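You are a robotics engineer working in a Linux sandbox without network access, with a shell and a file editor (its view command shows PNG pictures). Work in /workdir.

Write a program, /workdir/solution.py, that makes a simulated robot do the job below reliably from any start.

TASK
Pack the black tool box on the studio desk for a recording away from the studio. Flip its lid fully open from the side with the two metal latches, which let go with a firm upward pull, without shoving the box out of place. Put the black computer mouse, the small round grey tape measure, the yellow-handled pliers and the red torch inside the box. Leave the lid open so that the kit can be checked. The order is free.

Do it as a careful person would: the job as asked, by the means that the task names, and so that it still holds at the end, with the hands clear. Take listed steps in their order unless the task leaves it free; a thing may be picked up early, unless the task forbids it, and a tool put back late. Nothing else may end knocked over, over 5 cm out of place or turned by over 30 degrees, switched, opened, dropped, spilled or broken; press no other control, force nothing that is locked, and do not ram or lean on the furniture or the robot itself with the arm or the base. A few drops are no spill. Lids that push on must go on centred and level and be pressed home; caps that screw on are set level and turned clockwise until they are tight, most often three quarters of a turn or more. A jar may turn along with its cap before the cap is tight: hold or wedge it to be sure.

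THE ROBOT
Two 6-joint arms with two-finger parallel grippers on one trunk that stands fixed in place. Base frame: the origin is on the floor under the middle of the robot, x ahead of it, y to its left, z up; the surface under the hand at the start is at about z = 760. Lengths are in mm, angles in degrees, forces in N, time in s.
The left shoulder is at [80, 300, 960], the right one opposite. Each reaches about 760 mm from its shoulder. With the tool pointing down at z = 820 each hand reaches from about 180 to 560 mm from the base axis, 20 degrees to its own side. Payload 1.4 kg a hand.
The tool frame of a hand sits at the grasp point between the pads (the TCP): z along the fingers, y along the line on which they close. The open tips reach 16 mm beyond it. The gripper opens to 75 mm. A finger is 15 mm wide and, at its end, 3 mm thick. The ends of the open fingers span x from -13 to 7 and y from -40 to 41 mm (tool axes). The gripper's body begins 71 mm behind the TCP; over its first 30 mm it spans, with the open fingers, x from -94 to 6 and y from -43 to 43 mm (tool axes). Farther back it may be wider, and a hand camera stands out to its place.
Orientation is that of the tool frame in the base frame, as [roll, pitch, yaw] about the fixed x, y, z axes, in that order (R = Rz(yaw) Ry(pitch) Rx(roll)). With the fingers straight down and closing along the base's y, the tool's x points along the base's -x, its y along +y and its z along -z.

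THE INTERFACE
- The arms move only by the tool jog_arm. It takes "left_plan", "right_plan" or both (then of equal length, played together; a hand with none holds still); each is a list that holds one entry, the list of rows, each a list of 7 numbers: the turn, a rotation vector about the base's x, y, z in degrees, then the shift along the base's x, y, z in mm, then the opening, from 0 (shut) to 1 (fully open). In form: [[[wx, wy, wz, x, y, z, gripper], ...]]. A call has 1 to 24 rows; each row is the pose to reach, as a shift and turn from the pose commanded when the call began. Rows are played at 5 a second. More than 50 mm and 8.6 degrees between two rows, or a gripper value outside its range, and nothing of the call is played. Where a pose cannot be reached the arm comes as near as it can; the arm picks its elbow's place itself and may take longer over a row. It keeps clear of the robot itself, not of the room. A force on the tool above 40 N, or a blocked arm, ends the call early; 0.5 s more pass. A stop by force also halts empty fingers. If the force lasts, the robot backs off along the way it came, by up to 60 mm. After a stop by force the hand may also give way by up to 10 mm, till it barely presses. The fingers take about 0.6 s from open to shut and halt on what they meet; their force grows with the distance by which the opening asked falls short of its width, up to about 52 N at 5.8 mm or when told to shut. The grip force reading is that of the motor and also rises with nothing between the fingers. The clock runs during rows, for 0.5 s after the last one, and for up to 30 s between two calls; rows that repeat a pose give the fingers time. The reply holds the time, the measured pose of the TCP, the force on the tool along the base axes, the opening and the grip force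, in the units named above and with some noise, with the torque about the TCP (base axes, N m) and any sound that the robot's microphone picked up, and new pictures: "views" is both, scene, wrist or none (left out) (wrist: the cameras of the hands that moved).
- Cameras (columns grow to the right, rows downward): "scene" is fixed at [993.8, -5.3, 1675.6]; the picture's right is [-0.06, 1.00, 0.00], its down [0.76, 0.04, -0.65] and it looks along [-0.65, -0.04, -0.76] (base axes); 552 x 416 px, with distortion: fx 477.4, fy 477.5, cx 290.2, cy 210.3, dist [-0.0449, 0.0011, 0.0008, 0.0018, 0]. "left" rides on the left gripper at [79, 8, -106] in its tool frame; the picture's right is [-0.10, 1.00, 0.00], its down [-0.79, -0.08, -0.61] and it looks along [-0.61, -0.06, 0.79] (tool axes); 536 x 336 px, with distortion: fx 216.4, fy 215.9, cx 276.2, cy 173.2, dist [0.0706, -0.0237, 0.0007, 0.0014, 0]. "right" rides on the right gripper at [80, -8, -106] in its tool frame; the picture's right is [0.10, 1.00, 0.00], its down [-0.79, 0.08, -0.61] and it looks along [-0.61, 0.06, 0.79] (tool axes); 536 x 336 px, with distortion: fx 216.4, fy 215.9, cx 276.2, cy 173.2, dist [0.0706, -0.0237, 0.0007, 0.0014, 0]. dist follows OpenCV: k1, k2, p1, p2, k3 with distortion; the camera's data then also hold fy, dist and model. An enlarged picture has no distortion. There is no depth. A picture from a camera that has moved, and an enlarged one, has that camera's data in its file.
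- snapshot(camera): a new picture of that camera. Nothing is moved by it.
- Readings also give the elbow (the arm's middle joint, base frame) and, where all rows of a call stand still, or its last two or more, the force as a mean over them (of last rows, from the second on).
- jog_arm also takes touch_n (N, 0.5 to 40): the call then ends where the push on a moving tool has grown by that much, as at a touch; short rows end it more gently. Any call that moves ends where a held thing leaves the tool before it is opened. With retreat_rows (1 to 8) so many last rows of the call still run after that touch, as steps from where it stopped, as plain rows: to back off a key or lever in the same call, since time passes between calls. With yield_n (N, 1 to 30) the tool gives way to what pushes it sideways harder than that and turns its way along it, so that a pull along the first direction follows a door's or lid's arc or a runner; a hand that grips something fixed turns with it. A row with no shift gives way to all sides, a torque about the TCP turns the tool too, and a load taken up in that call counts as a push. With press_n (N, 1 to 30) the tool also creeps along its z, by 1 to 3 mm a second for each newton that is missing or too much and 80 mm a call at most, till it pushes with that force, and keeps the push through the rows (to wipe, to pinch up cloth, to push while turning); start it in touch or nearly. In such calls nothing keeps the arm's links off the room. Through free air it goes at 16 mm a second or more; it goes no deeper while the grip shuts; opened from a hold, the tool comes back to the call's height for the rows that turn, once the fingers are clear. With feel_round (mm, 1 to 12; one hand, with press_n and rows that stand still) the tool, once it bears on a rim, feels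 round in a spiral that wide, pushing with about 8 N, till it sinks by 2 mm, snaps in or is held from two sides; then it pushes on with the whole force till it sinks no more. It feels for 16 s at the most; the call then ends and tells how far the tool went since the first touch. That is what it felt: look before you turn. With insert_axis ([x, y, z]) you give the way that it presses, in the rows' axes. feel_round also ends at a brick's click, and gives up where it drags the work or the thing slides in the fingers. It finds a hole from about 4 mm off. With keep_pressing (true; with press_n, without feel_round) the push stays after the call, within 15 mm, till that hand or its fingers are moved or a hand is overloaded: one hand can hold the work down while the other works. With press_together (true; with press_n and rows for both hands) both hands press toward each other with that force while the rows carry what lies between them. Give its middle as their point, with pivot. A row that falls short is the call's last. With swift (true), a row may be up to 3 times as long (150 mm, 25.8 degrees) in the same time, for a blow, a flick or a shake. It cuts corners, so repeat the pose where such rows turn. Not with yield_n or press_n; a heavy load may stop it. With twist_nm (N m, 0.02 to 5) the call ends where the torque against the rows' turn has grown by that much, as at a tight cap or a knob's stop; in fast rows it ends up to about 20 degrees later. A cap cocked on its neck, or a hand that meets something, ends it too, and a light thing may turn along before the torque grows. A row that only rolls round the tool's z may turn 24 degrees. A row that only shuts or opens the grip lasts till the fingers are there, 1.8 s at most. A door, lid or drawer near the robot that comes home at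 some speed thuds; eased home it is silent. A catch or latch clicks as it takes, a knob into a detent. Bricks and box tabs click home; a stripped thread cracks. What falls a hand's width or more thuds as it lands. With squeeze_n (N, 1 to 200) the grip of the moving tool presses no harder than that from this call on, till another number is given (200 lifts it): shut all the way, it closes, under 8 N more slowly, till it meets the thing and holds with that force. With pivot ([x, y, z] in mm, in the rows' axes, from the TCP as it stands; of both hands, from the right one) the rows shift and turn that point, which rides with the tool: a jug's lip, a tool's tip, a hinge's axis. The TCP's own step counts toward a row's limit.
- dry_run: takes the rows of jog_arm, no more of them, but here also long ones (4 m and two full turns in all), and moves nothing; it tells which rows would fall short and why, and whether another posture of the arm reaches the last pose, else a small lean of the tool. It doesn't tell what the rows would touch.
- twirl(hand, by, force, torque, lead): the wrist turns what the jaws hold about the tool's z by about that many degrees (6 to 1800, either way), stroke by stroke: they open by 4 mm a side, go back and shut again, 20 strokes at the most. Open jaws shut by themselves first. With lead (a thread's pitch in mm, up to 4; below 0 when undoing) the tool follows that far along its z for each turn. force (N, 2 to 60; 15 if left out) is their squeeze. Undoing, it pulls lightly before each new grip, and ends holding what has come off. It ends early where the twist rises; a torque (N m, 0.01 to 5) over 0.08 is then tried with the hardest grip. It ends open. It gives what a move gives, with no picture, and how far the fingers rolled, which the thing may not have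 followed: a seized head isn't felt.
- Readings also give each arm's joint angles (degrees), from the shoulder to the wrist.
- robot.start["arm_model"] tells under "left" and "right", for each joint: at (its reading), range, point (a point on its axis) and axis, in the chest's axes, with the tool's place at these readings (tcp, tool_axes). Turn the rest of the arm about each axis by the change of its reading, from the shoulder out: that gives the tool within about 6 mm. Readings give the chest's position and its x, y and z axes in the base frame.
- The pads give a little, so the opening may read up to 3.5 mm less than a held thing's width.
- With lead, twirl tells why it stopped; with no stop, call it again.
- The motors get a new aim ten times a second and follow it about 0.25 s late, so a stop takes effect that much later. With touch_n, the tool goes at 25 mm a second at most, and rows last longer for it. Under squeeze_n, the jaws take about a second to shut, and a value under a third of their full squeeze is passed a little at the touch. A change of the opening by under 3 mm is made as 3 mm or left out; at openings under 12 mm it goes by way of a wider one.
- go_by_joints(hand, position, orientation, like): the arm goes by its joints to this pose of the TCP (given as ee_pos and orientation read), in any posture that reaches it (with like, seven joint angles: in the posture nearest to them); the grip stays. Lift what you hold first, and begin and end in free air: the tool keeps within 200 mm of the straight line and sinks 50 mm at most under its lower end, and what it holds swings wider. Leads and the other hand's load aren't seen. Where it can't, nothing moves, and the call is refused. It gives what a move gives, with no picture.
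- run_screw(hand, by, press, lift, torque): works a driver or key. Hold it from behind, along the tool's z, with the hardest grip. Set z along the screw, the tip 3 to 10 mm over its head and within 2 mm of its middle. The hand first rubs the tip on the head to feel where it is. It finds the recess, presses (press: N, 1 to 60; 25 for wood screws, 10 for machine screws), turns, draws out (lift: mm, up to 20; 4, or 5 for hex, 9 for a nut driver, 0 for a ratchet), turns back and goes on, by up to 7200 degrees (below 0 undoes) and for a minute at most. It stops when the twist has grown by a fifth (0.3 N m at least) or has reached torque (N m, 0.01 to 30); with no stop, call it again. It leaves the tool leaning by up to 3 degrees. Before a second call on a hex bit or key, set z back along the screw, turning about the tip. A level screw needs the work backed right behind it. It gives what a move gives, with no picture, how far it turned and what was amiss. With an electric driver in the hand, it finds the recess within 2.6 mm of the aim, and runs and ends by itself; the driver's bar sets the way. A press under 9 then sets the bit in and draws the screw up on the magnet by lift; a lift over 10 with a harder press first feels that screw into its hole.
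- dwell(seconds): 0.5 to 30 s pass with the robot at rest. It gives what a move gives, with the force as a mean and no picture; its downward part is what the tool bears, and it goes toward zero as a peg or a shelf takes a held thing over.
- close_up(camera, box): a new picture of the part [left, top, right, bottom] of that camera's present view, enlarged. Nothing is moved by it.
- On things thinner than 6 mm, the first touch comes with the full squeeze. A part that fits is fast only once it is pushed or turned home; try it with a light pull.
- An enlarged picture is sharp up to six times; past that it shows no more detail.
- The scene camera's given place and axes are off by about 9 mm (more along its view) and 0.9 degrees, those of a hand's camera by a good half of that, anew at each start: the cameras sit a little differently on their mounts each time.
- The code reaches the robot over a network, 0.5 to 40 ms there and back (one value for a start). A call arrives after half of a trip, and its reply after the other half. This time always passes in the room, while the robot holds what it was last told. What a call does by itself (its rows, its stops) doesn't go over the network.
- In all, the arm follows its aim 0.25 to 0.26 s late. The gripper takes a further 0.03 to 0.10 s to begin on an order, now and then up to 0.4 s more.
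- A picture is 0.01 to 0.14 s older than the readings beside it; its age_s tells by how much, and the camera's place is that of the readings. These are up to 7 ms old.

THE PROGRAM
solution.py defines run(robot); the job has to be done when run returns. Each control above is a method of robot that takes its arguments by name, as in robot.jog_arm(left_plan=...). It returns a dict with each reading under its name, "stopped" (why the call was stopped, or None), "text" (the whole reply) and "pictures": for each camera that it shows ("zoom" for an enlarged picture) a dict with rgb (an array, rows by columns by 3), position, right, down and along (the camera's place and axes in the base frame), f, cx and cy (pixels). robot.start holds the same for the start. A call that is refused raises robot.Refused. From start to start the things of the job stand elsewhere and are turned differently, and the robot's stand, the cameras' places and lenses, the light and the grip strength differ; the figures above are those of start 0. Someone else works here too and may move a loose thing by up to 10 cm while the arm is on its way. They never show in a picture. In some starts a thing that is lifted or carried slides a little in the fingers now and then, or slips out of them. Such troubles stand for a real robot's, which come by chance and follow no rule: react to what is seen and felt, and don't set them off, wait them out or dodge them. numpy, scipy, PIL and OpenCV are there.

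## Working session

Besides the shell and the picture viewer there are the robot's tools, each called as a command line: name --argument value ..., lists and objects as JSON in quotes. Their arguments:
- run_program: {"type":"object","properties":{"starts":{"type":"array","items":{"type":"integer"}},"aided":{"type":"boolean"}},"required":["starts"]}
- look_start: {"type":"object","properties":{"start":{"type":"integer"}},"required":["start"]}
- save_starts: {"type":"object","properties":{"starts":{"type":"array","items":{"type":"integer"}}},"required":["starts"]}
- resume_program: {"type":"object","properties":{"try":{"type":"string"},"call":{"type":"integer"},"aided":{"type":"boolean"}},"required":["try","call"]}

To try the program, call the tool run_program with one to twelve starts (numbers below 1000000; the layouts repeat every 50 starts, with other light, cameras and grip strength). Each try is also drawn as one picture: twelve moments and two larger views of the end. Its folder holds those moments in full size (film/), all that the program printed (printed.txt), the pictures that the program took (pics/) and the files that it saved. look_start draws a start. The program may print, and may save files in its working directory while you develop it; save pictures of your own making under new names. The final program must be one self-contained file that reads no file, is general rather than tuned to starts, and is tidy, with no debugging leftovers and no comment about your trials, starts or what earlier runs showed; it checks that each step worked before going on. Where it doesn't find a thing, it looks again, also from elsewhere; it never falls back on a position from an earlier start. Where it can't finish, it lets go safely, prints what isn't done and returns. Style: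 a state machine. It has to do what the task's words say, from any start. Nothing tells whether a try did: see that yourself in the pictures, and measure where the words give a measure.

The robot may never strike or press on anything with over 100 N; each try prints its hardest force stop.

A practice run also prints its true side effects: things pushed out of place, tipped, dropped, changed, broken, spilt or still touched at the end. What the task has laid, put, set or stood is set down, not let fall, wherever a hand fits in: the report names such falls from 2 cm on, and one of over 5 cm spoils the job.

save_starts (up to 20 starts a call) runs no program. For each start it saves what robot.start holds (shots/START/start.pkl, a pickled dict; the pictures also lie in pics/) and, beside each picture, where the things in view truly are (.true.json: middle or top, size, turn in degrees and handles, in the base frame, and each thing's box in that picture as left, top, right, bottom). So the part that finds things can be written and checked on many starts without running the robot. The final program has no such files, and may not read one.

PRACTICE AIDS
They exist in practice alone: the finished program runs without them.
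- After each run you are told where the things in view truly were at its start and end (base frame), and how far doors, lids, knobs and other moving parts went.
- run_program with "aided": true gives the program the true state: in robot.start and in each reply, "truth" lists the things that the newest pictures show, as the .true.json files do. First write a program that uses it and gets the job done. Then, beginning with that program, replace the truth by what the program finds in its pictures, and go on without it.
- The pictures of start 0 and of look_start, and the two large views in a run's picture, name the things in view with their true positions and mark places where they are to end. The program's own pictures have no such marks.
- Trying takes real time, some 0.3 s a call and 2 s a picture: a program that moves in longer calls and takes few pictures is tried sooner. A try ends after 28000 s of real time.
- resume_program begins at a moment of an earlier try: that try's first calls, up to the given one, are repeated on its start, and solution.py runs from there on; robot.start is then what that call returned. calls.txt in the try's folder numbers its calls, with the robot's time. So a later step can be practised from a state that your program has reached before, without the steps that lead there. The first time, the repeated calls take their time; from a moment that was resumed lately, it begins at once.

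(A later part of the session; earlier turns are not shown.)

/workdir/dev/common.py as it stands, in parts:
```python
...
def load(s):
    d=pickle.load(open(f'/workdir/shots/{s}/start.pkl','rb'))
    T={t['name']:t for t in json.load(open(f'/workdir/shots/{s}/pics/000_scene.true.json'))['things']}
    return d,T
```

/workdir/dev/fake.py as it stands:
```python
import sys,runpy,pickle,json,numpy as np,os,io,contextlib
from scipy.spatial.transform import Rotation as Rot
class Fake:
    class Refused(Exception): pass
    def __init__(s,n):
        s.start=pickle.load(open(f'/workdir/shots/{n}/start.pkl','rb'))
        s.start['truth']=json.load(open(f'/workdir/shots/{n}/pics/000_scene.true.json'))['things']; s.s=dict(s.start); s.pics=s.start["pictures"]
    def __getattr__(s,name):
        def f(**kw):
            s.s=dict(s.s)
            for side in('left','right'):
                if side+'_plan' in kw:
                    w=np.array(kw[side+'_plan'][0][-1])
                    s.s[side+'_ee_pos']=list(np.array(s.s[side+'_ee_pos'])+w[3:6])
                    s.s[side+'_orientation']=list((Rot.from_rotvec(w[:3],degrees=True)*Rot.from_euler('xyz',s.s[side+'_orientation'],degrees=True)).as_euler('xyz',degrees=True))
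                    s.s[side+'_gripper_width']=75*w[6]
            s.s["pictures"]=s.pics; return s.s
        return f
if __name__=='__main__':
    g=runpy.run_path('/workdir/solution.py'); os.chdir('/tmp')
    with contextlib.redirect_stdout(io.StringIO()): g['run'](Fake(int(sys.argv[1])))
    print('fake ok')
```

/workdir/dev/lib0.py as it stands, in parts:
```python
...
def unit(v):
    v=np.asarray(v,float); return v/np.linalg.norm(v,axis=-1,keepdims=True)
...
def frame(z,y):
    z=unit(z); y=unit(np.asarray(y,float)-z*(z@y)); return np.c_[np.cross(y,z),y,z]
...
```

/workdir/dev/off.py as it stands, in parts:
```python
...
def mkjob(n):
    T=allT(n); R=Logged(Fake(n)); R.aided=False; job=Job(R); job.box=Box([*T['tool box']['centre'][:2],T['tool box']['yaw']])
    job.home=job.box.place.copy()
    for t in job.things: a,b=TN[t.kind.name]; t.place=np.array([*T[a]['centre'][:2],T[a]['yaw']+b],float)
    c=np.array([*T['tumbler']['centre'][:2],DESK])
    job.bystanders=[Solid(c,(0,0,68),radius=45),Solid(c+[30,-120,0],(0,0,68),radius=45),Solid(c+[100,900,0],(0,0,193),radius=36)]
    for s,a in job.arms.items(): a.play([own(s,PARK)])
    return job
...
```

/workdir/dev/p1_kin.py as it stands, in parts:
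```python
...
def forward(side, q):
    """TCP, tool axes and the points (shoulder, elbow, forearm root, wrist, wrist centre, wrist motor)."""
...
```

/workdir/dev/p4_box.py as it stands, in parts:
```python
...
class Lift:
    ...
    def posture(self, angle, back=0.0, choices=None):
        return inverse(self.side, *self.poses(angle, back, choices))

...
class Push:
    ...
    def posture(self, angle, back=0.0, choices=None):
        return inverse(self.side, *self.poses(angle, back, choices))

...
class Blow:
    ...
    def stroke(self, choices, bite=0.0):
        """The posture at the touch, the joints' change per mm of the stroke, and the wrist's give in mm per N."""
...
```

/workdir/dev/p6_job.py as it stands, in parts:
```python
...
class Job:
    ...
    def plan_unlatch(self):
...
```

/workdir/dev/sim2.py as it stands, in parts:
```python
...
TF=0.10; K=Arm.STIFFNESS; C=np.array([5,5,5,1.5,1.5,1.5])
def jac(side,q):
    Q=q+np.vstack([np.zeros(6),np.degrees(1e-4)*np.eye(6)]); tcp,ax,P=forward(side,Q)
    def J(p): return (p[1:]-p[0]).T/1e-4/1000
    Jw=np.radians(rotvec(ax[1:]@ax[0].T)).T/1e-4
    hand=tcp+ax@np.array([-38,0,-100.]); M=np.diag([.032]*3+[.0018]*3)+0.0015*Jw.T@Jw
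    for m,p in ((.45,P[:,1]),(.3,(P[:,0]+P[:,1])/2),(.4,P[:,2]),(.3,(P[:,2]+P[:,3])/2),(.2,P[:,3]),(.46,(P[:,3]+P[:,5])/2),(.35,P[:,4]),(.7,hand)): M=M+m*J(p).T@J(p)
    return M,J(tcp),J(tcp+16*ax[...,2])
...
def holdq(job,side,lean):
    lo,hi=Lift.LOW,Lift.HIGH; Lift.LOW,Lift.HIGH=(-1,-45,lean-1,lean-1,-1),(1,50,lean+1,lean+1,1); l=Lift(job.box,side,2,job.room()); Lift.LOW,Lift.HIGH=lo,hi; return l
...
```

```bash
cd /workdir; cat dev/sim2.py; cat dev/x7lib.py; ls runs | tail -30
```

```text
from off import *
TF=0.10; K=Arm.STIFFNESS; C=np.array([5,5,5,1.5,1.5,1.5])
def jac(side,q):
    Q=q+np.vstack([np.zeros(6),np.degrees(1e-4)*np.eye(6)]); tcp,ax,P=forward(side,Q)
    def J(p): return (p[1:]-p[0]).T/1e-4/1000
    Jw=np.radians(rotvec(ax[1:]@ax[0].T)).T/1e-4
    hand=tcp+ax@np.array([-38,0,-100.]); M=np.diag([.032]*3+[.0018]*3)+0.0015*Jw.T@Jw
    for m,p in ((.45,P[:,1]),(.3,(P[:,0]+P[:,1])/2),(.4,P[:,2]),(.3,(P[:,2]+P[:,3])/2),(.2,P[:,3]),(.46,(P[:,3]+P[:,5])/2),(.35,P[:,4]),(.7,hand)): M=M+m*J(p).T@J(p)
    return M,J(tcp),J(tcp+16*ax[...,2])
def simulate(box,hs,hq,ss,sq,way,rows,run,point,normal,pre=(0,16.5),hrows=(0,),hdir=(0,1),T=0.6,mu=0.25,lean=0.,kc=6000.,air=0.):
    """y toward hinge, z up. lean = static push of the striker before the stroke (run must be 0). returns t,tau,N,tilt,y,v,|Fh|,spring forces"""
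    B=box.frame[1][:,1:].T; Mh,Jh3,_=jac(hs,hq); Ms,_,Js3=jac(ss,sq); Jh=B@Jh3; Js=B@Js3; pre=np.array(pre,float)
    dq=np.r_[np.linalg.solve(Js3[:,:3],B.T@unit(way))/1000,0,0,0]; hdq=Jh.T@unit(hdir)/K
    Mhi,Msi=np.linalg.inv(Mh),np.linalg.inv(Ms)
    mb,ml=1.2,.5; m=mb+ml; zc=(mb*.045+ml*.16)/m; Ib=mb*.0062; I=Ib+mb*(zc-.045)**2+ml*(.0045+(.16-zc)**2)
    x=np.zeros(3); v=np.zeros(3); qh=np.zeros(6); vh=np.zeros(6); qs=-run*dq; vs=np.zeros(6); cs=-run; ch=0; dt=2e-4; out=[]
    def arm(p):
        r=np.array([p[0],p[1]-zc]); c,s=np.cos(x[2]),np.sin(x[2]); r=np.array([c*r[0]-s*r[1],s*r[0]+c*r[1]]); return r,x[:2]+r+[0,zc]-p,v[:2]+v[2]*np.array([-r[1],r[0]])
    cr=lambda r,f:r[0]*f[1]-r[1]*f[0]
    n=unit(normal); t_=np.array([-n[1],n[0]]); point=np.array(point)/1000; ls=lean*unit(way); T0=0.15
    for i in range(int((T+T0)/dt)):
        t=i*dt-T0
        cs+=(np.interp(t,0.2*np.arange(len(rows)+1),[-run,*rows])-cs)*dt/TF; ch+=(np.interp(t,0.2*np.arange(len(hrows)+1),[0,*hrows])-ch)*dt/TF
        F=np.array([0,-m*9.81]); Tq=0; body=[]
        r,d,w=arm((0,.191)); fh=(20000*(Jh@qh-d)+80*(Jh@vh-w)+pre)*(pre[1]!=0); F=F+fh; Tq+=cr(r,fh)
        for y in (-.095,.095):
            r,d,w=arm((y,0)); N=max(0,-60000*(d[1]+air)-150*w[1]) if d[1]+air<0 else 0; f=np.array([-.33*N*np.tanh(w[0]/.005),N]); F=F+f; Tq+=cr(r,f); body.append((r,f))
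        r,d,w=arm(point); pen=(Js@qs-d)@n+lean/kc; rel=Js@vs-w; N=max(0,kc*pen+kc/85*rel@n*min(pen/3e-4,1)) if pen>0 else 0
        fs=N*(n+mu*t_*np.tanh(rel@t_/.02)); F=F+fs; Tq+=cr(r,fs)
        if point[1]<.124: body.append((r,fs))
        a=F/m; al=Tq/I; rh=arm((.106,.124))[0]; rb=arm((0,.045))[0]; ab=a+al*np.array([-rb[1],rb[0]])-v[2]**2*rb
        tau=-(Ib*al+cr(rb-rh,mb*(ab+[0,9.81]))-sum(cr(r-rh,f) for r,f in body))
        th=K*(ch*hdq-qh)-C*vh; ts=K*(cs*dq-qs)-C*vs
        if t>0: out.append((t,tau,N,-np.degrees(x[2]),1000*x[0],np.linalg.norm(Js@vs),np.linalg.norm(fh)))
        v+=dt*np.r_[a,al]; x+=dt*v
        vh+=dt*Mhi@(th-Jh.T@(fh-pre)); qh+=dt*vh
        vs+=dt*Msi@(ts-Js.T@(fs-ls)); qs+=dt*vs
    return np.array(out)
def brief(o):
    av=lambda y,ms:np.convolve(y,np.ones(ms*5)/ms/5,'valid').max()
    hit=np.argmax(o[:,2]>0)
    def barrier(deg):
        for thr in np.arange(1.0,8,.05):
            w=a=0
            for tau in o[::5,1]:
                w+=(tau-thr)/.007*1e-3; a+=w*1e-3
                if a<0: a=w=0
                if a>np.radians(deg): break
            else: return thr
    return 'v %.2f t %.2f H %.0f Fbar %.0f | tau0 %.2f peak %.2f 20ms %.2f 50ms %.2f bar.3 %.2f bar1 %.2f | tilt %.0f..%.0f y %.0f'%(o[hit-1,5],o[hit,0],o[:,2].max(),o[:,6].max(),o[0,1],o[:,1].max(),av(o[:,1],20),av(o[:,1],50),barrier(.3),barrier(1),o[:,3].min(),o[:,3].max(),o[:,4].min())
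def holdq(job,side,lean):
    lo,hi=Lift.LOW,Lift.HIGH; Lift.LOW,Lift.HIGH=(-1,-45,lean-1,lean-1,-1),(1,50,lean+1,lean+1,1); l=Lift(job.box,side,2,job.room()); Lift.LOW,Lift.HIGH=lo,hi; return l
if __name__=='__main__':
    job=mkjob(15); box=job.box
    k=Knock(box,'right',job.room()); sq=k.stroke()[0]
    for lean in (-14,-35,-55):
        l=holdq(job,'left',lean); hq=l.posture(0); print('lean',lean,round(l.value))
        for z in (113,123,135):
            for rows in ((55,-70),(78,40,-70)):
                print('  z',z,rows,brief(simulate(box,'left',hq,'right',sq,(-1,0),rows,70,(104,z),(-1,0))),flush=True)

def true_box(job):
    T = job.robot.T['tool box']
    if not hasattr(job, 'T0'): job.T0 = T
    if not hasattr(job, 'P0'): job.P0 = job.box.place.copy()
    job.box.place = job.P0 + [*(np.array(T['centre']) - job.T0['centre'])[:2], T['yaw'] - job.T0['yaw']]
def lidstate(job):
    R = job.robot; L = R.T['tool box lid']; T = R.T['tool box']
    return L['now'], int(L['pivot'][2]) - 885, int(L['handles'][0][2]) - 891, ((np.array(T['centre']) - job.T0['centre']) @ job.box.frame[1])[:2], T['yaw'] - job.T0['yaw']
def see(job, a):
    job.robot.watch = True; jog({a: [a.aim]}); job.robot.watch = False
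def hang(job, a, tcp, axes, top=26, torque=0.2, start=(8, 14, 17)):
    B = job.box.frame[1]; z0 = a.pose[0][2]
    for f in (*start, *range(18, top)):
        rise = a.pose[0][2] - z0
        if rise > 10 and f > 17: break
        held = inverse(a.side, tcp + rise * UP, axes, nearest=True)
        a.trim += 0.6 * (held - a.q)
        jog({a: [a.order(held, f * UP, -torque * B[:, 0])] * 2})
    return f
def relatch(job, a, tcp, axes):
    """lower, put the box back, press the lid home"""
    R = job.robot; a.trim[:] = 0
    q = inverse(a.side, tcp + 5 * UP, axes, nearest=True)
    jog({a: [a.order(q, 2 * UP)] * 3})
    for f in (-12, -22, -30):
        a.trim += 0.6 * (q - a.q)
        R.watch = True; jog({a: [a.order(q, f * UP)] * 3}); R.watch = False
        if R.T['tool box lid']['now'] < 0.5: break
    a.trim[:] = 0
    jog({a: [a.order(q, 8 * UP)] * 3})
    for _ in range(3):
        a.trim += 0.7 * (q - a.q); jog({a: [a.order(q, 9 * UP)] * 2})
    a.trim[:] = 0; jog({a: [a.order(a.q)] * 2}); see(job, a)
def rear_poses(box, c, back, z, dip):
    x, heading, tilt, roll = c.T
    axes = tool_axes(box.place[2] - 90 + heading, 90 - tilt) @ about(2, roll)
    tip = pose_of(box.frame, np.stack([x, 0 * x + 104 + back, 0 * x + z + back * np.tan(np.radians(dip))], -1))[0]
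    return tip - 16 * axes[..., 2], axes
TIP = np.array([(x, s * y, z) for z, xs, y in ((16, (-8, 6), 3), (-14, (-26, 8), 9)) for x in xs for s in (-1, 1)], float)
TIP = (TIP[:4, None] + (TIP[4:] - TIP[:4])[:, None] * np.linspace(0, 1, 31)[:, None]).reshape(-1, 3)
TIP = np.vstack([TIP] + [TIP[31 * i] + (TIP[31 * j] - TIP[31 * i]) * np.linspace(0, 1, 16)[:, None] for i, j in ((0, 1), (2, 3), (0, 2), (1, 3))])
def lip_geometry(c):
    along, heading, tilt, roll = c.T
    axes = tool_axes(90 + heading, 90 - tilt) @ about(2, roll)
    pts = TIP @ np.swapaxes(axes, -1, -2)
    d = pts[..., 1].max(-1, keepdims=True) - pts[..., 1]
    h = lambda k: (pts[..., 2] - 8 * np.maximum(d - k, 0)).max(-1)
    return axes, np.stack([np.take_along_axis(pts[..., 0], d.argmin(-1)[..., None], -1)[..., 0], pts[..., 1].max(-1), h(4.5)], -1), (h(5.5) - h(2.5)) / 3
def lip_poses(box, c, s, slant=0.25, run=55):
    axes, off, slope = lip_geometry(c)
    p = np.stack([c[..., 0], 0 * c[..., 0] - 104 + 3 + slant * (s + 20), 0 * c[..., 0] + 125 + s], -1) - off
    return pose_of(box.frame, p, axes)
def plan_lip(box, side, solids, run=50):
    def score(c):
        v = [room_and_gap(side, inverse(side, *lip_poses(box, c, s)), hand_balls(0)[18:], solids + box.solids(), 15) for s in (-run, 0)]
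        return np.min(v, 0) - (c[:, 0] / 8) ** 2 - 0.5 * np.degrees(np.arctan(lip_geometry(c)[2]))
    return search(score, (-20, -70, -15, -180), (20, 70, 45, 180), 4000, 7)
def stroke(side, q, direction):
    """joint change per mm of fingertip travel, the three big joints only"""
    tcp, axes, _ = forward(side, q + np.vstack([np.zeros(6), 0.01 * np.eye(6)[:3]]))
    tip = tcp + 16 * axes[..., 2]
    return np.r_[np.linalg.solve((tip[1:] - tip[0]).T / 0.01, unit(direction)), 0, 0, 0]
def tip_of(side, q):
    tcp, axes, _ = forward(side, q); return tcp + 16 * axes[..., 2]
019_start15
020_start15
021_start15
022_start15
023_start15
024_start15
024_start19
024_start23
024_start32
024_start33
024_start34
024_start38
024_start65
025_start15
026_start15
027_start16
028_start16
029_start16
030_start16
031_start16
032_start16
032_start19
033_start16
034_start19
035_start19
036_start16
037_start16
038_start34
038_start7
039_start7
```

```bash
cd /workdir; cat runs/039_start7/printed.txt | cut -c1-220 | head -70; ls shots/7; python3 -c "
import json
d=json.load(open([f for f in __import__('glob').glob('shots/7/**/*scene*.true.json',recursive=True)][0]))
for t in (d if isinstance(d,list) else d.get('things',d)): print(t)
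" | cut -c1-420
```

```text
== 87 unlatch t 169
lift left 18 [ -0.3 -15.5 -21.  -12.9   3.8] 17 Knock [   0.7    8.1    9.8 -107.3] 9 give 0.05
bar left 22.1 miss [ 2.8  4.1 -2.9]
  pull 21 rise 5 22.1
102 pulled False | lid 0.0 z 1 1 box [ 3.2 -5.9] 1.0
109 blow 75 -70 20 0 width 21.6 | lid 0.0 z 1 1 box [ 5.4 19.2] -1.0
111 drawn back False 4 | lid 0.0 z 1 1 box [ 5.4 19.2] -1.0
117 set back [-1.7  2.6 -0.8] | lid -0.0 z 1 1 box [-1.2  3.9] -2.0
box fit [ 0.1 -1.9 -0.2] 1.29 0.38 0.17
== 123 unlatch t 226
lift left 18 [ -0.  -12.7 -20.5 -12.5   2.9] 17 Knock [  0.    9.3   8.  -90. ] 9 give 0.05
bar left 21.8 miss [ 2.5  2.1 -1.4]
  pull 21 rise 6 21.8
138 pulled False | lid 0.0 z 1 1 box [-1.2  2.9] -2.0
145 blow 75 -70 30 0 width 21.1 | lid -0.0 z 1 1 box [ 3.7 24.2] -1.0
147 drawn back False 4 | lid -0.0 z 1 1 box [ 3.7 24.2] -1.0
156 set back [-4.6 -3.3 -2. ] | lid -0.0 z 1 1 box [-6.3  4.6] -1.0
box fit [ 4.  -2.6  0.1] 1.58 0.35 0.14
== 163 open_lid t 292
lift left 103 [ -0.2 -16.2 -20.4  14.2   0.4] 15 None
bar left 22.1 miss [-0.1  2.4 -3.4]
173 lifted 21.1 [  2.5  -1.6 -25.5] 5 | lid 0.0 z 1 1 box [-2.8 26.9] -1.0
  call 177 STOP stopped in row 2 (left hand): the held thing left the tool; the commanded pose is now the measured one
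open_lid: the lid does not come up
== 180 recover t 327
box fit [ 1.9 -3.  -0.5] 0.0 0.39 0.22
== 190 unlatch t 347
lift left 18 [ -0.6 -11.7 -22.6 -12.5   0.7] 17 Knock [  0.5   8.7   8.4 -92.1] 9 give 0.05
bar left 21.8 miss [ 1.   0.8 -0.2]
  pull 21 rise 5 21.6
205 pulled False | lid 0.0 z 1 1 box [-10.   -0.8] -2.0
  call 209 STOP stopped in row 2 (right hand): the force on the tool passed its limit at 40 N (the readings are from after the stop); the commanded pose is now the measured one
210 blow 75 -20 30 0 width 21.6 | lid -0.0 z 1 1 box [-4.9 -1.4] -1.0
212 drawn back False 3 | lid -0.0 z 1 1 box [-4.9 -1.4] -1.0
217 set back [ 0.4 -3.8 -1.3] | lid -0.0 z 1 1 box [-4.9 -1.3] -1.0
box fit [5.3 1.2 0.1] 1.27 0.39 0.14
== 223 unlatch t 411
lift left 18 [ -0.8 -14.9 -21.7 -13.3   1.7] 17 Knock [   0.     8.2   10.7 -109.8] 9 give 0.05
bar left 21.8 miss [ 2.5  3.6 -3.9]
  pull 21 rise 6 21.8
238 pulled False | lid 0.0 z 1 1 box [-5.8 -3.3] -1.0
  call 240 STOP stopped in row 2 (left hand): the force on the tool passed its limit at 40 N (the readings are from after the stop); the commanded pose is now the measured one
241 blow 75 -20 38 0 width 21.1 | lid -0.0 z 1 1 box [ 13.4 -24.3] 2.0
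243 drawn back False 2 | lid -0.0 z 1 1 box [ 13.4 -24.3] 2.0
253 set back [-5.2  5.3  0.3] | lid -0.0 z 1 1 box [2.8 5.1] 0.0
box fit [ 5.9 -2.  -0.4] 1.62 0.34 0.18
== 262 open_lid t 484
lift left 103 [ -0.5 -17.8 -18.2  14.3   4.6] 15 None
bar left 22.1 miss [ 4.7  3.6 -6. ]
271 lifted 21.6 [  7.9  -1.5 -27.2] 6 | lid 0.0 z 1 1 box [ 6.9 29.3] 0.0
open_lid: the lid does not come up
== 281 recover t 525
box fit [ 0.7  3.1 -0.5] 0.0 0.42 0.2
== 290 unlatch t 539
lift left 18 [ -0.1 -12.9 -20.2 -12.6   0. ] 17 Knock [  1.2   8.6   7.4 -82.5] 9 give 0.05
bar left 22.1 miss [ 1.2  1.2 -2.9]
  pull 21 rise 6 22.1
306 pulled False | lid 0.0 z 1 1 box [-3.5  6.8] -1.0
  call 309 STOP stopped in row 2 (left hand): the force on the tool passed its limit at 40 N (the readings are from after the stop); the commanded pose is now the measured one
310 blow 75 -20 38 0 width 21.6 | lid -0.0 z 1 1 box [15.3 -3.9] 1.0
312 drawn back False 2 | lid -0.0 z 1 1 box [15.3 -3.9] 1.0
322 set back [-1.4  5.1  0.6] | lid -0.0 z 1 1 box [5.  1.1] 1.0
box fit [ 5.5 -1.2 -0.4] 1.63 0.41 0.14
== 329 open_lid t 611
lift left 103 [ -0.6 -23.9 -16.6  14.6   1.6] 15 None
bar left 22.1 miss [ 2.2  2.6 -6.3]
337 lifted 21.6 [  6.4  -3.  -27.9] 6 | lid 0.0 z 1 1 box [10.3 23.3] 1.0
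open_lid: the lid does not come up
== 346 recover t 645
box fit [3.  2.1 0.6] 0.52 0.4 0.13
pics
start.pkl
{'name': 'tool box lid', 'centre': [575.0, -3.0, 927.0], 'handles': [[681.0, -5.0, 890.0]], 'moves': 'turns', 'axis': [-0.02, -1.0, 0.0], 'pivot': [468.0, -1.0, 884.0], 'now': -0.0, 'shut_open': [0.0, 105.0], 'box': [287, 156, 470, 285]}
{'name': 'computer mouse', 'centre': [576.0, -388.0, 779.0], 'size': [63.0, 112.0, 38.0], 'yaw': -54.0, 'tilt': 0, 'foot_top_z': [760.0, 798.0], 'box': [222, 319, 273, 350]}
{'name': 'tool box', 'centre': [574.0, -3.0, 821.0], 'size': [400.0, 208.0, 123.0], 'yaw': 89.0, 'tilt': 0, 'foot_top_z': [760.0, 883.0], 'box': [287, 213, 466, 319]}
{'name': 'tape measure', 'centre': [341.0, 234.0, 793.0], 'size': [72.0, 32.0, 67.0], 'yaw': -109.0, 'tilt': 1, 'foot_top_z': [760.0, 827.0], 'box': [362, 156, 388, 178]}
{'name': 'pliers', 'centre': [399.0, -444.0, 768.0], 'size': [173.0, 40.0, 16.0], 'yaw': -61.0, 'tilt': 1, 'foot_top_z': [758.0, 777.0], 'handles': [[386.0, -405.0, 767.0]], 'box': [165, 272, 198, 327]}
{'name': 'torch', 'centre': [325.0, 7.0, 782.0], 'size': [167.0, 44.0, 44.0], 'yaw': -124.0, 'tilt': 0, 'foot_top_z': [760.0, 804.0], 'handles': [[337.0, 27.0, 778.0]], 'box': [281, 193, 328, 209]}
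{'name': 'notepad', 'centre': [430.0, 430.0, 764.0], 'size': [210.0, 297.0, 8.0], 'yaw': -90.0, 'tilt': 0, 'foot_top_z': [760.0, 768.0], 'box': [382, 137, 491, 200]}
{'name': 'water bottle', 'centre': [640.0, 390.0, 866.0], 'size': [64.0, 64.0, 213.0], 'yaw': -90.0, 'tilt': 0, 'foot_top_z': [760.0, 973.0], 'box': [481, 146, 517, 215]}
{'name': 'tumbler', 'centre': [540.0, -510.0, 806.0], 'size': [80.0, 78.0, 92.0], 'yaw': -90.0, 'tilt': 0, 'foot_top_z': [760.0, 852.0], 'box': [165, 315, 207, 371]}
{'name': 'lid', 'centre': [640.0, 390.0, 970.0], 'size': [32.0, 32.0, 13.0], 'yaw': -90.0, 'tilt': 0, 'foot_top_z': [963.0, 976.0], 'box': [505, 139, 519, 151]}
{'name': 'controller record key', 'centre': [720.0, -284.0, 794.0], 'handles': [[720.0, -284.0, 798.0]], 'moves': 'slides', 'axis': [0.0, 0.0, -1.0], 'now': -0.0, 'shut_open': [0.0, 3.0], 'box': [322, 342, 335, 354]}
{'name': 'controller play key', 'centre': [720.0, -318.0, 794.0], 'handles': [[720.0, -318.0, 798.0]], 'moves': 'slides', 'axis': [0.0, 0.0, -1.0], 'now': -0.0, 'shut_open': [0.0, 3.0], 'box': [309, 351, 322, 363]}
{'name': 'controller arm key', 'centre': [720.0, -250.0, 794.0], 'handles': [[720.0, -250.0, 798.0]], 'moves': 'slides', 'axis': [0.0, 0.0, -1.0], 'now': -0.0, 'shut_open': [0.0, 3.0], 'box': [334, 334, 347, 346]}
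{'name': 'controller stop key', 'centre': [720.0, -352.0, 794.0], 'handles': [[720.0, -352.0, 798.0]], 'moves': 'slides', 'axis': [0.0, 0.0, -1.0], 'now': -0.0, 'shut_open': [0.0, 3.0], 'box': [296, 360, 309, 373]}
{'name': 'controller undo key', 'centre': [720.0, -386.0, 794.0], 'handles': [[720.0, -386.0, 798.0]], 'moves': 'slides', 'axis': [0.0, 0.0, -1.0], 'now': -0.0, 'shut_open': [0.0, 3.0], 'box': [282, 368, 296, 382]}
{'name': 'controller bounce key', 'centre': [720.0, -420.0, 794.0], 'handles': [[720.0, -420.0, 798.0]], 'moves': 'slides', 'axis': [0.0, 0.0, -1.0], 'now': -0.0, 'shut_open': [0.0, 3.0], 'box': [269, 378, 283, 391]}
```

```bash
cd /workdir; cat dev/probe_latch.py | head -40; cat dev/off.py; python3 - <<'E'
import pickle,cv2,numpy as np
s,log=pickle.load(open('runs/038_start34/log.pkl','rb'))
ims=[r['pictures'][k['camera']]['rgb'] for n,k,r in log if n=='snapshot' and k['camera']!='scene' and k['camera'] in r['pictures']]
print(len(ims))
s,log=pickle.load(open('runs/032_start16/log.pkl','rb'))
ims2=[r['pictures'][k['camera']]['rgb'] for n,k,r in log if n=='snapshot' and k['camera']!='scene' and k['camera'] in r['pictures']]
print(len(ims2))
sel=[ims2[i] for i in (0,3,7,12,15,17)]+[ims[i] for i in (3,8,15)]
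M=np.vstack([np.hstack(sel[i:i+3]) for i in (0,3,6)])
cv2.imwrite('view/v.png',M[...,::-1])
E
```

```text
SURVEY = np.array([[-25,30,70,75,40,75],[-40,10,95,65,35,110],[-35,-5,110,80,35,100],[50,20,70,80,-5,60],[30,30,35,80,30,100],[40,-40,115,65,10,40],[-20,-40,95,75,20,-75],[45,5,105,45,-35,-95],[55,10,95,60,-40,-110],[30,30,65,75,-30,-65]],float)
PARK=np.array([-30,-10,90,75,0,0.])
def own(side,q): return q*np.array([-SIDES[side],1,1,1,-SIDES[side],-SIDES[side]])
def run(robot):
    robot=Logged(robot); arms={s:Arm(robot,s) for s in SIDES}; other={'left':'right','right':'left'}
    try:
        high=[Solid([700,0,760],[520,900,215]),CHEST,MAST]; views=[]
        for s,a in arms.items():
            views.append(View(s,robot.start)); p=a.pose[0]; a.straight([p[0],p[1],max(p[2],995)],step=30)
        for s,a in arms.items(): a.travel(own(s,PARK),high)
        for s,a in arms.items():
            for q in SURVEY:
                a.travel(own(s,q),high+arms[other[s]].solids(),20); views.append(a.look())
            a.travel(own(s,PARK),high+arms[other[s]].solids(),20)
        t=time.time(); n=calibrate(views,{s:a.calibration for s,a in arms.items()}); print('matches',n,time.time()-t)
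        for a in arms.values(): print(a.calibration.values,a.calibration.shift); a.goal=a.goal+a.calibration.values[:6]
        T=robot.T; c=np.array(T['tool box']['centre']); yaw=T['tool box']['yaw']; B=about(2,yaw); o=np.array([c[0],c[1],0.])
        body=Solid(o+[0,0,843],(200,104,84),B); bar=Solid(o+[0,0,940],(74,6,8),B,5); tum=np.array(T['tumbler']['centre']) if 'tumbler' in T else np.array([540,-460,806.])
        W=[DESK_TOP,CHEST,MAST,body,Solid([600,0,760],[450,900,75]),Solid(tum+[100,900,60],(0,0,75),radius=35)]; best=None
        for s in SIDES:
            def pose(x): return o+apply(B,np.c_[x[:,3],0*x[:,3],948+0*x[:,3]]),tool_axes(yaw+180*(x[:,0]>0),x[:,1],x[:,2])
            def sc(x):
                p,R=pose(x); q=inverse(s,p,R); q2=inverse(s,p+[0,0,50],R)
                return np.minimum(np.minimum(np.minimum(joint_room(q),joint_room(q2))*3,clearance(s,q,hand_balls(50)[8:],W)+15),25)-.2*abs(x[:,2])-.1*abs(x[:,3])
            lo,hi=[-1,-50,-25,-40],[1,55,25,40]; x,v=climb(sc,RANDOM.uniform(lo,hi,(4000,4)),[0,8,5,10],low=lo,high=hi)
            if best is None or v>best[0]: best=(v,s,x,[y[0] for y in pose(x[None])])
        v,s,x,(p,R)=best; a=arms[s]; print('grasp',s,x,v)
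        a.opening=50.; a.travel(inverse(s,p+[0,0,45],R),W+[bar]+arms[other[s]].solids()); a.settle(); print('err',a.pose[0]-p)
        a.straight(p); a.settle(); print('err',a.pose[0]-p); a.look(); a.grip(0,25)
        def tr(tag):
            a.look() if tag!='' else None
            T=robot.T; print(tag,'dz %.1f'%(a.pose[0]-p)[2],(a.pose[0]-p)@B,'F',a.reply[s+'_force'],a.width,'lid',T['tool box lid']['now'],'box',(np.array(T['tool box']['centre'])-c)@B,T['tool box']['yaw']-yaw,T['tool box']['tilt'])
        tr('grip'); p0,R0=a.aim; z0=a.pose[0][2]
        for k in range(1,16):
            a.send([(p0+[0,0,8*k-4],R0),(p0+[0,0,8*k],R0)]); tr('' if a.pose[0][2]-z0<6 else 'up%d'%k)
            if a.pose[0][2]-z0>28 or robot.T['tool box lid']['now']>5: break
        a.send([(p0+[0,0,8*j],R0) for j in range(k-1,-1,-1)]); tr('down')
        a.grip(50); a.straight(p+[0,0,45]); tr('end')
    except Exception: traceback.print_exc()
    finally: robot.save()
# offline planning with the truth:  from off import *;  job=mkjob(layout)
import sys,os,json,pickle,time
for f in ('p1_kin.py','p2_eye.py','p2b_cal.py','p2c_find.py','p3_arm.py','p4_box.py','p5_things.py','p6_job.py','tail_log.py'): exec(open('/workdir/dev/'+f).read())
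sys.path.insert(0,'/workdir/dev')
from fake import Fake
def allT(s):
    A={}
    for c in ['left','right','scene']:
        for t in json.load(open(f'/workdir/shots/{s%50}/pics/000_{c}.true.json'))['things']: A[t['name']]=t
    return A
TN={'mouse':('computer mouse',90),'tape measure':('tape measure',0),'torch':('torch',0),'pliers':('pliers',0)}
def mkjob(n):
    T=allT(n); R=Logged(Fake(n)); R.aided=False; job=Job(R); job.box=Box([*T['tool box']['centre'][:2],T['tool box']['yaw']])
    job.home=job.box.place.copy()
    for t in job.things: a,b=TN[t.kind.name]; t.place=np.array([*T[a]['centre'][:2],T[a]['yaw']+b],float)
    c=np.array([*T['tumbler']['centre'][:2],DESK])
    job.bystanders=[Solid(c,(0,0,68),radius=45),Solid(c+[30,-120,0],(0,0,68),radius=45),Solid(c+[100,900,0],(0,0,193),radius=36)]
    for s,a in job.arms.items(): a.play([own(s,PARK)])
    return job
def typ(job):
    y=wrap(job.box.place[2]); return 'A' if -135<y<-45 else 'B' if 45<y<135 else 'C'
27
24
```

View /workdir/view/v.png

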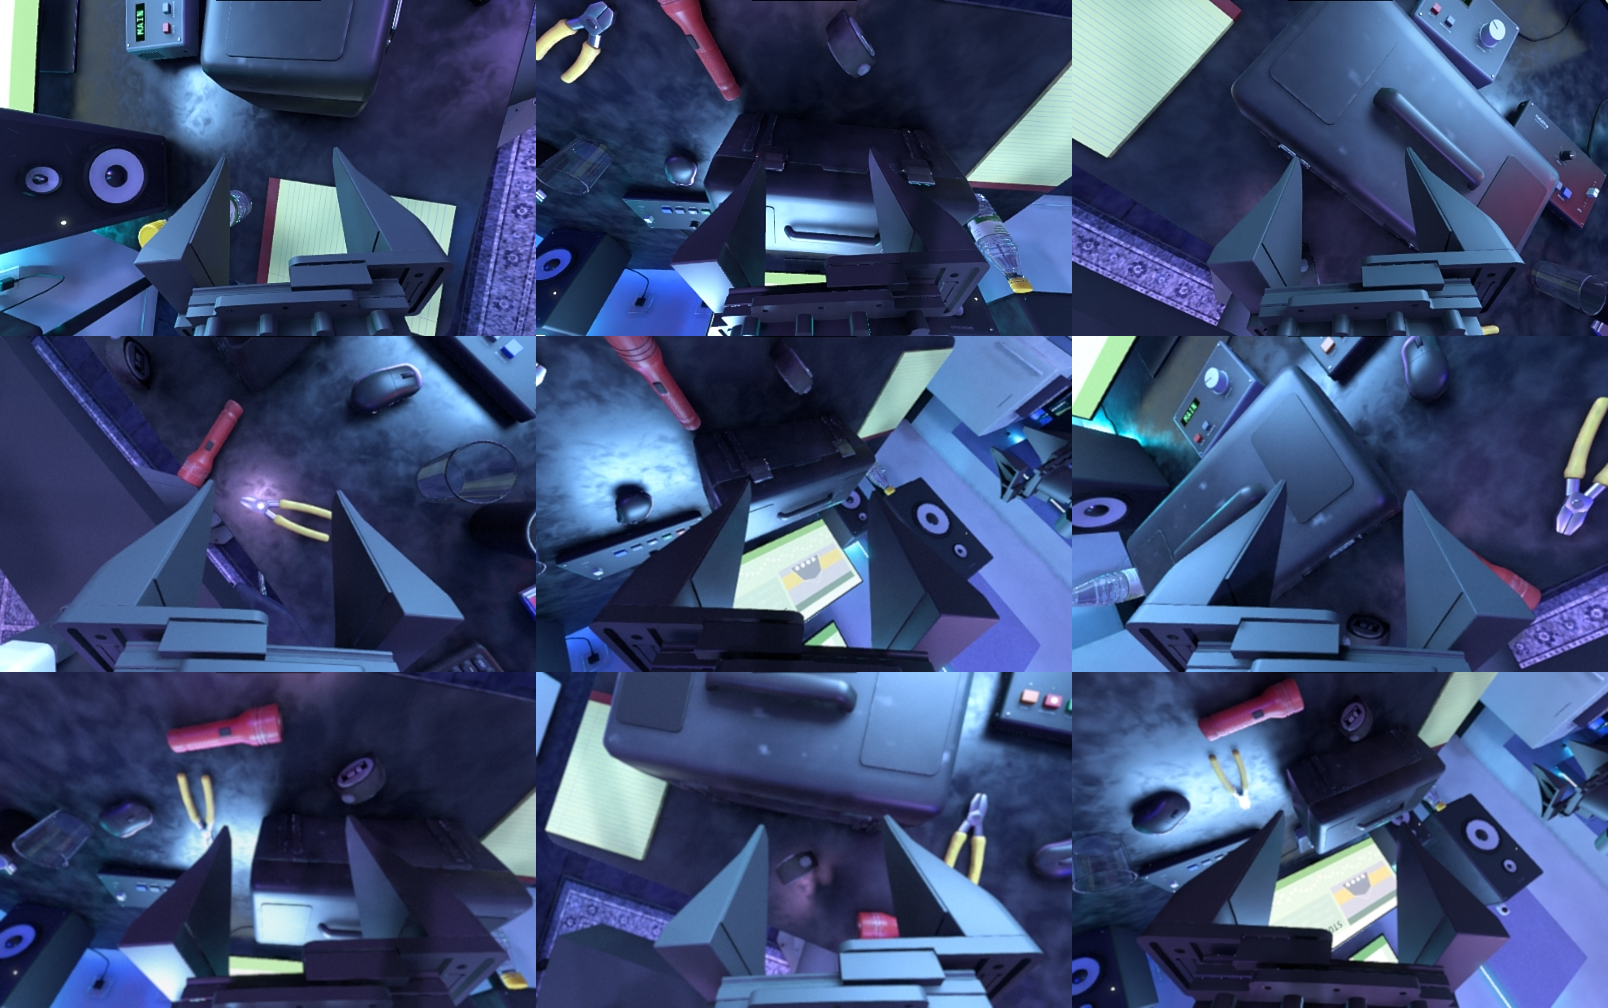

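```bash
cd /workdir/dev
cat > sim3.py <<'E'
from off import *
from sim2 import jac, holdq, K, C
def cr(r,f): return r[:,0]*f[:,1]-r[:,1]*f[:,0]
def perp(r): return np.stack([-r[:,1],r[:,0]],1)
class Rig:
    def __init__(s,box,hs,hq,ss,sq):
        B=box.frame[1][:,1:].T; s.Mh,Jh3,_=jac(hs,hq); s.Ms,_,Js3=jac(ss,sq); s.Jh=B@Jh3; s.Js=B@Js3
        s.big_s=np.vstack([np.linalg.solve(Js3[:,:3],B.T),np.zeros((3,2))]); s.big_h=np.vstack([np.linalg.solve(Jh3[:,:3],B.T),np.zeros((3,2))])
        s.fing=unit(B@forward(hs,hq)[1][:,2]); s.Jh3,s.Js3=Jh3,Js3
def sim(rig,pre,hrows,hforce,start,srows,point,normal,TF=.1,grip=30.,T=None,mu=.25,mud=.33,kc=6000.,trace=False,thr=None):
    """pre (n,2) N; hrows (n,k,2) mm big-joint offsets; hforce (n,k,2) extra N as joint lead; start (n,2), srows (n,k,2) mm from the touch point"""
    n,k=hrows.shape[:2]; T=T or .2*k+.4; dt=4e-4; T0=.12; one=np.ones(n); TF=TF*one; grip=grip*one; mud=mud*one
    Jh,Js=rig.Jh,rig.Js; Mhi,Msi=np.linalg.inv(rig.Mh),np.linalg.inv(rig.Ms)
    H=np.concatenate([np.zeros((n,1,6)),hrows@rig.big_h.T/1000+hforce@Jh/K],1); S=np.concatenate([start[:,None],srows],1)@rig.big_s.T/1000
    mb,ml=1.2,.5; m=mb+ml; zc=(mb*.045+ml*.16)/m; Ib=mb*.0062; I=Ib+mb*(zc-.045)**2+ml*(.0045+(.16-zc)**2)
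    x=np.zeros((n,2)); th=np.zeros(n); v=np.zeros((n,2)); w=np.zeros(n); qh=np.zeros((n,6)); vh=qh.copy(); qs=S[:,0].copy(); vs=qh.copy(); cs=qs.copy(); ch=qh.copy(); slip=np.zeros(n)
    point=np.array(point,float)/1000*one[:,None]; n0=unit(normal); f_=rig.fing; l_=np.array([-f_[1],f_[0]]); out=[]; onbody=point[:,1]<.124
    def at(p):
        p=np.asarray(p); a,b=p[...,0],p[...,1]-zc; r=np.stack([c*a-s*b,s*a+c*b],1); return r,x+r+[0,zc]-p,v+w[:,None]*perp(r)
    Wh=np.linalg.pinv(rig.Jh3.T); Ws=np.linalg.pinv(rig.Js3.T); stick=np.zeros((2,n))
    for i in range(int((T+T0)/dt)):
        t=i*dt-T0; u=min(max(t,0)/.2,k-1e-6); j=int(u); u-=j
        ch+=(H[:,j]*(1-u)+H[:,j+1]*u-ch)*(dt/TF)[:,None]; cs+=(S[:,j]*(1-u)+S[:,j+1]*u-cs)*(dt/TF)[:,None]
        c,s=np.cos(th),np.sin(th); F=np.zeros((n,2)); F[:,1]=-m*9.81
        r,d,vel=at((0,.191)); e=qh@Jh.T-d; ev=vh@Jh.T-vel
        along=15000*(e@f_-slip)+60*ev@f_+pre@f_; lim=np.clip(along,-grip,grip*3); slip+=(along-lim)/15000*.3
        alive=slip>-.012; fh=(lim[:,None]*f_+(15000*e@l_+60*ev@l_+pre@l_)[:,None]*l_)*alive[:,None]; F+=fh; Tq=cr(r,fh)
        rh=at((.106,.124))[0]; ext=0; desk=0
        for a,y in enumerate((-.095,.095)):
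            r,d,vel=at((y,0)); N=np.maximum(0,-40000*d[:,1]-120*vel[:,1])*(d[:,1]<0)
            stick[a]=np.clip(stick[a]-20000*vel[:,0]*dt,-mud*N,mud*N); f=np.stack([np.clip(stick[a]-60*vel[:,0],-mud*N,mud*N),N],1); F+=f; Tq+=cr(r,f); ext=ext+cr(r-rh,f); desk=desk+N
        r,d,vel=at(point); nn=np.stack([c*n0[0]-s*n0[1],s*n0[0]+c*n0[1]],1); tt=perp(nn); e=qs@Js.T-d; pen=(e*nn).sum(1); off=(e*tt).sum(1); rel=vs@Js.T-vel
        N=np.maximum(0,kc*pen+kc/85*(rel*nn).sum(1)*np.minimum(pen/3e-4,1))*(pen>0); fs=N[:,None]*(nn+mu*tt*np.tanh((rel*tt).sum(1)/.04)[:,None])
        if abs(n0[0])>.5: r=r+off[:,None]*tt; onbody=point[:,1]+off*perp(n0[None])[0,1]<.124
        F+=fs; Tq+=cr(r,fs); ext=ext+cr(r-rh,fs)*onbody
        a=F/m; al=Tq/I; rb=at((0,.045))[0]; ab=a+al[:,None]*perp(rb)-w[:,None]**2*rb
        tau=-(Ib*al+cr(rb-rh,mb*(ab+[0,9.81]))-ext)
        toh=K*(ch-qh)-C*vh; tos=K*(cs-qs)-C*vs
        if t>0: out.append((tau,N,-np.degrees(th),1000*(x[:,0]+zc*s),1000*(x[:,1]+zc-zc*c),np.hypot(*fh.T),-1000*slip,np.linalg.norm((toh+pre@Jh)@Wh.T,axis=1),np.linalg.norm(tos@Ws.T,axis=1),np.hypot(*(vs@Js.T).T),1000*off,desk,np.degrees(abs(ch-qh+pre@Jh/K).max(1))))
        v+=dt*a; w+=dt*al; x+=dt*v; th+=dt*w
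        vh+=dt*(toh-(fh-pre)@Jh)@Mhi; qh+=dt*vh; vs+=dt*(tos-fs@Js)@Msi; qs+=dt*vs
    o=dict(zip('tau N tilt y z Fh slip readh reads v off desk err'.split(),np.array(out).transpose(1,0,2)))
    def mean(ms):
        W=int(ms/.4); cs=np.cumsum(o['tau'],0); return (cs[W:]-cs[:-W])/W
    m50=mean(50); ip=m50.argmax(0)+125; ar=np.arange(n); hit=(o['N']>0).argmax(0)
    R=dict(m50=m50.max(0),m20=mean(20).max(0),m100=mean(100).max(0),tp=ip*dt,thit=hit*dt,v=o['v'][hit,ar],N=o['N'].max(0),slipp=o['slip'][ip,ar],slip=o['slip'].max(0),Fh=o['Fh'].max(0),readh=o['readh'].max(0),reads=o['reads'].max(0),tilt=o['tilt'].max(0),tiltp=o['tilt'][ip,ar],ymin=o['y'].min(0),ymax=o['y'].max(0),yend=o['y'][-1],z=o['z'].max(0),off=o['off'][hit,ar],err=o['err'].max(0))
    return (R,o) if trace else R
def show(R,i): return ' '.join('%s %s'%(k,('%.2f' if k in('m50','m20','m100','tp','thit','v') else '%.0f')%v[i]) for k,v in R.items())
def rig(n,lean,style=None):
    job=mkjob(n); style=style or Knock
    job.tries=0; style.LEAN,keep=lean,style.LEAN; lift,blow=job.plan_unlatch(); style.LEAN=keep
    l=holdq(job,lift.side,lean); print(n,'holder',lift.side,l.choice,round(l.value),type(blow).__name__,blow.choice,round(blow.value))
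    return Rig(job.box,lift.side,l.posture(0),blow.side,blow.stroke(blow.choice)[0])
if __name__=='__main__':
    for lean in (-20,-40):
        g=rig(7,lean); A=np.array
        cases=[(70,-70,0),(75,-70,20),(75,-70,30),(75,-20,30),(75,75,0),(75,75,30),(75,200,30)]; n=len(cases); d=A([.707,.707])
        t=time.time(); R=sim(g,A([[0,16.5]]*n),np.zeros((n,3,2)),A([[c[2]*d,(0,-11),(0,-11)] for c in cases]),A([[70.,0]]*n),A([[(-c[0],0),(-c[1],0),(-min(c[1],0),0)] for c in cases],float),(104,118),(-1,0)); print(time.time()-t)
        for i,c in enumerate(cases): print(c,show(R,i))
E
export OMP_NUM_THREADS=1 OPENBLAS_NUM_THREADS=1; python3 sim3.py
```

```text
7 holder left [ -0.9 -17.1 -19.  -19.4   0.9] 16 Knock [   1.2    9.2    9.4 -101.1] 9
0.9328820705413818
(70, -70, 0) m50 1.87 m20 2.23 m100 1.55 tp 0.29 thit 0.25 v 0.54 N 39 slipp -0 slip -0 Fh 23 readh 19 reads 15 tilt 4 tiltp 1 ymin -31 ymax 0 yend -11 z 6 off -1 err 9
(75, -70, 20) m50 2.61 m20 3.14 m100 2.02 tp 0.28 thit 0.23 v 0.59 N 50 slipp 0 slip 0 Fh 31 readh 24 reads 16 tilt 29 tiltp 8 ymin -89 ymax 2 yend -21 z 55 off 3 err 9
(75, -70, 30) m50 2.79 m20 3.24 m100 2.15 tp 0.27 thit 0.22 v 0.58 N 53 slipp 1 slip 1 Fh 32 readh 26 reads 17 tilt 33 tiltp 11 ymin -89 ymax 3 yend -11 z 85 off 5 err 11
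(75, -20, 30) m50 2.82 m20 3.25 m100 2.18 tp 0.27 thit 0.22 v 0.59 N 53 slipp 1 slip 1 Fh 34 readh 26 reads 19 tilt 34 tiltp 11 ymin -94 ymax 3 yend -13 z 87 off 5 err 11
(75, 75, 0) m50 2.15 m20 2.50 m100 1.75 tp 0.29 thit 0.24 v 0.60 N 44 slipp -0 slip -0 Fh 26 readh 21 reads 16 tilt 13 tiltp 1 ymin -82 ymax 0 yend -10 z 21 off -1 err 9
(75, 75, 30) m50 2.89 m20 3.28 m100 2.24 tp 0.27 thit 0.22 v 0.59 N 53 slipp 1 slip 1 Fh 35 readh 26 reads 24 tilt 39 tiltp 11 ymin -116 ymax 3 yend -107 z 97 off 5 err 12
(75, 200, 30) m50 2.97 m20 3.32 m100 2.41 tp 0.27 thit 0.22 v 0.60 N 54 slipp 1 slip 1 Fh 31 readh 27 reads 31 tilt 61 tiltp 11 ymin -184 ymax 3 yend -162 z 144 off 5 err 12
7 holder left [  0.3   0.7 -39.  -39.    0.2] 10 Knock [   1.3    8.5    9.9 -104. ] 9
0.8580644130706787
(70, -70, 0) m50 2.05 m20 2.62 m100 1.63 tp 0.29 thit 0.25 v 0.54 N 39 slipp -0 slip -0 Fh 28 readh 20 reads 14 tilt 5 tiltp 1 ymin -30 ymax 0 yend -6 z 8 off -1 err 7
(75, -70, 20) m50 2.58 m20 3.10 m100 1.99 tp 0.28 thit 0.24 v 0.58 N 47 slipp 1 slip 1 Fh 30 readh 24 reads 16 tilt 29 tiltp 7 ymin -94 ymax 1 yend -88 z 51 off 5 err 8
(75, -70, 30) m50 2.68 m20 3.15 m100 2.08 tp 0.28 thit 0.23 v 0.58 N 49 slipp 1 slip 1 Fh 31 readh 25 reads 16 tilt 31 tiltp 9 ymin -97 ymax 2 yend -37 z 78 off 8 err 9
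(75, -20, 30) m50 2.74 m20 3.16 m100 2.11 tp 0.28 thit 0.23 v 0.59 N 49 slipp 2 slip 2 Fh 32 readh 25 reads 15 tilt 33 tiltp 9 ymin -103 ymax 2 yend -61 z 80 off 8 err 9
(75, 75, 0) m50 2.37 m20 2.91 m100 1.86 tp 0.29 thit 0.24 v 0.60 N 44 slipp 0 slip 0 Fh 30 readh 22 reads 18 tilt 18 tiltp 2 ymin -88 ymax 0 yend -8 z 30 off -1 err 7
(75, 75, 30) m50 2.83 m20 3.19 m100 2.17 tp 0.28 thit 0.23 v 0.60 N 50 slipp 2 slip 2 Fh 33 readh 25 reads 21 tilt 37 tiltp 9 ymin -119 ymax 2 yend -107 z 87 off 8 err 9
(75, 200, 30) m50 2.94 m20 3.22 m100 2.34 tp 0.28 thit 0.23 v 0.61 N 51 slipp 2 slip 2 Fh 34 readh 26 reads 30 tilt 63 tiltp 9 ymin -189 ymax 2 yend -161 z 142 off 8 err 9
```

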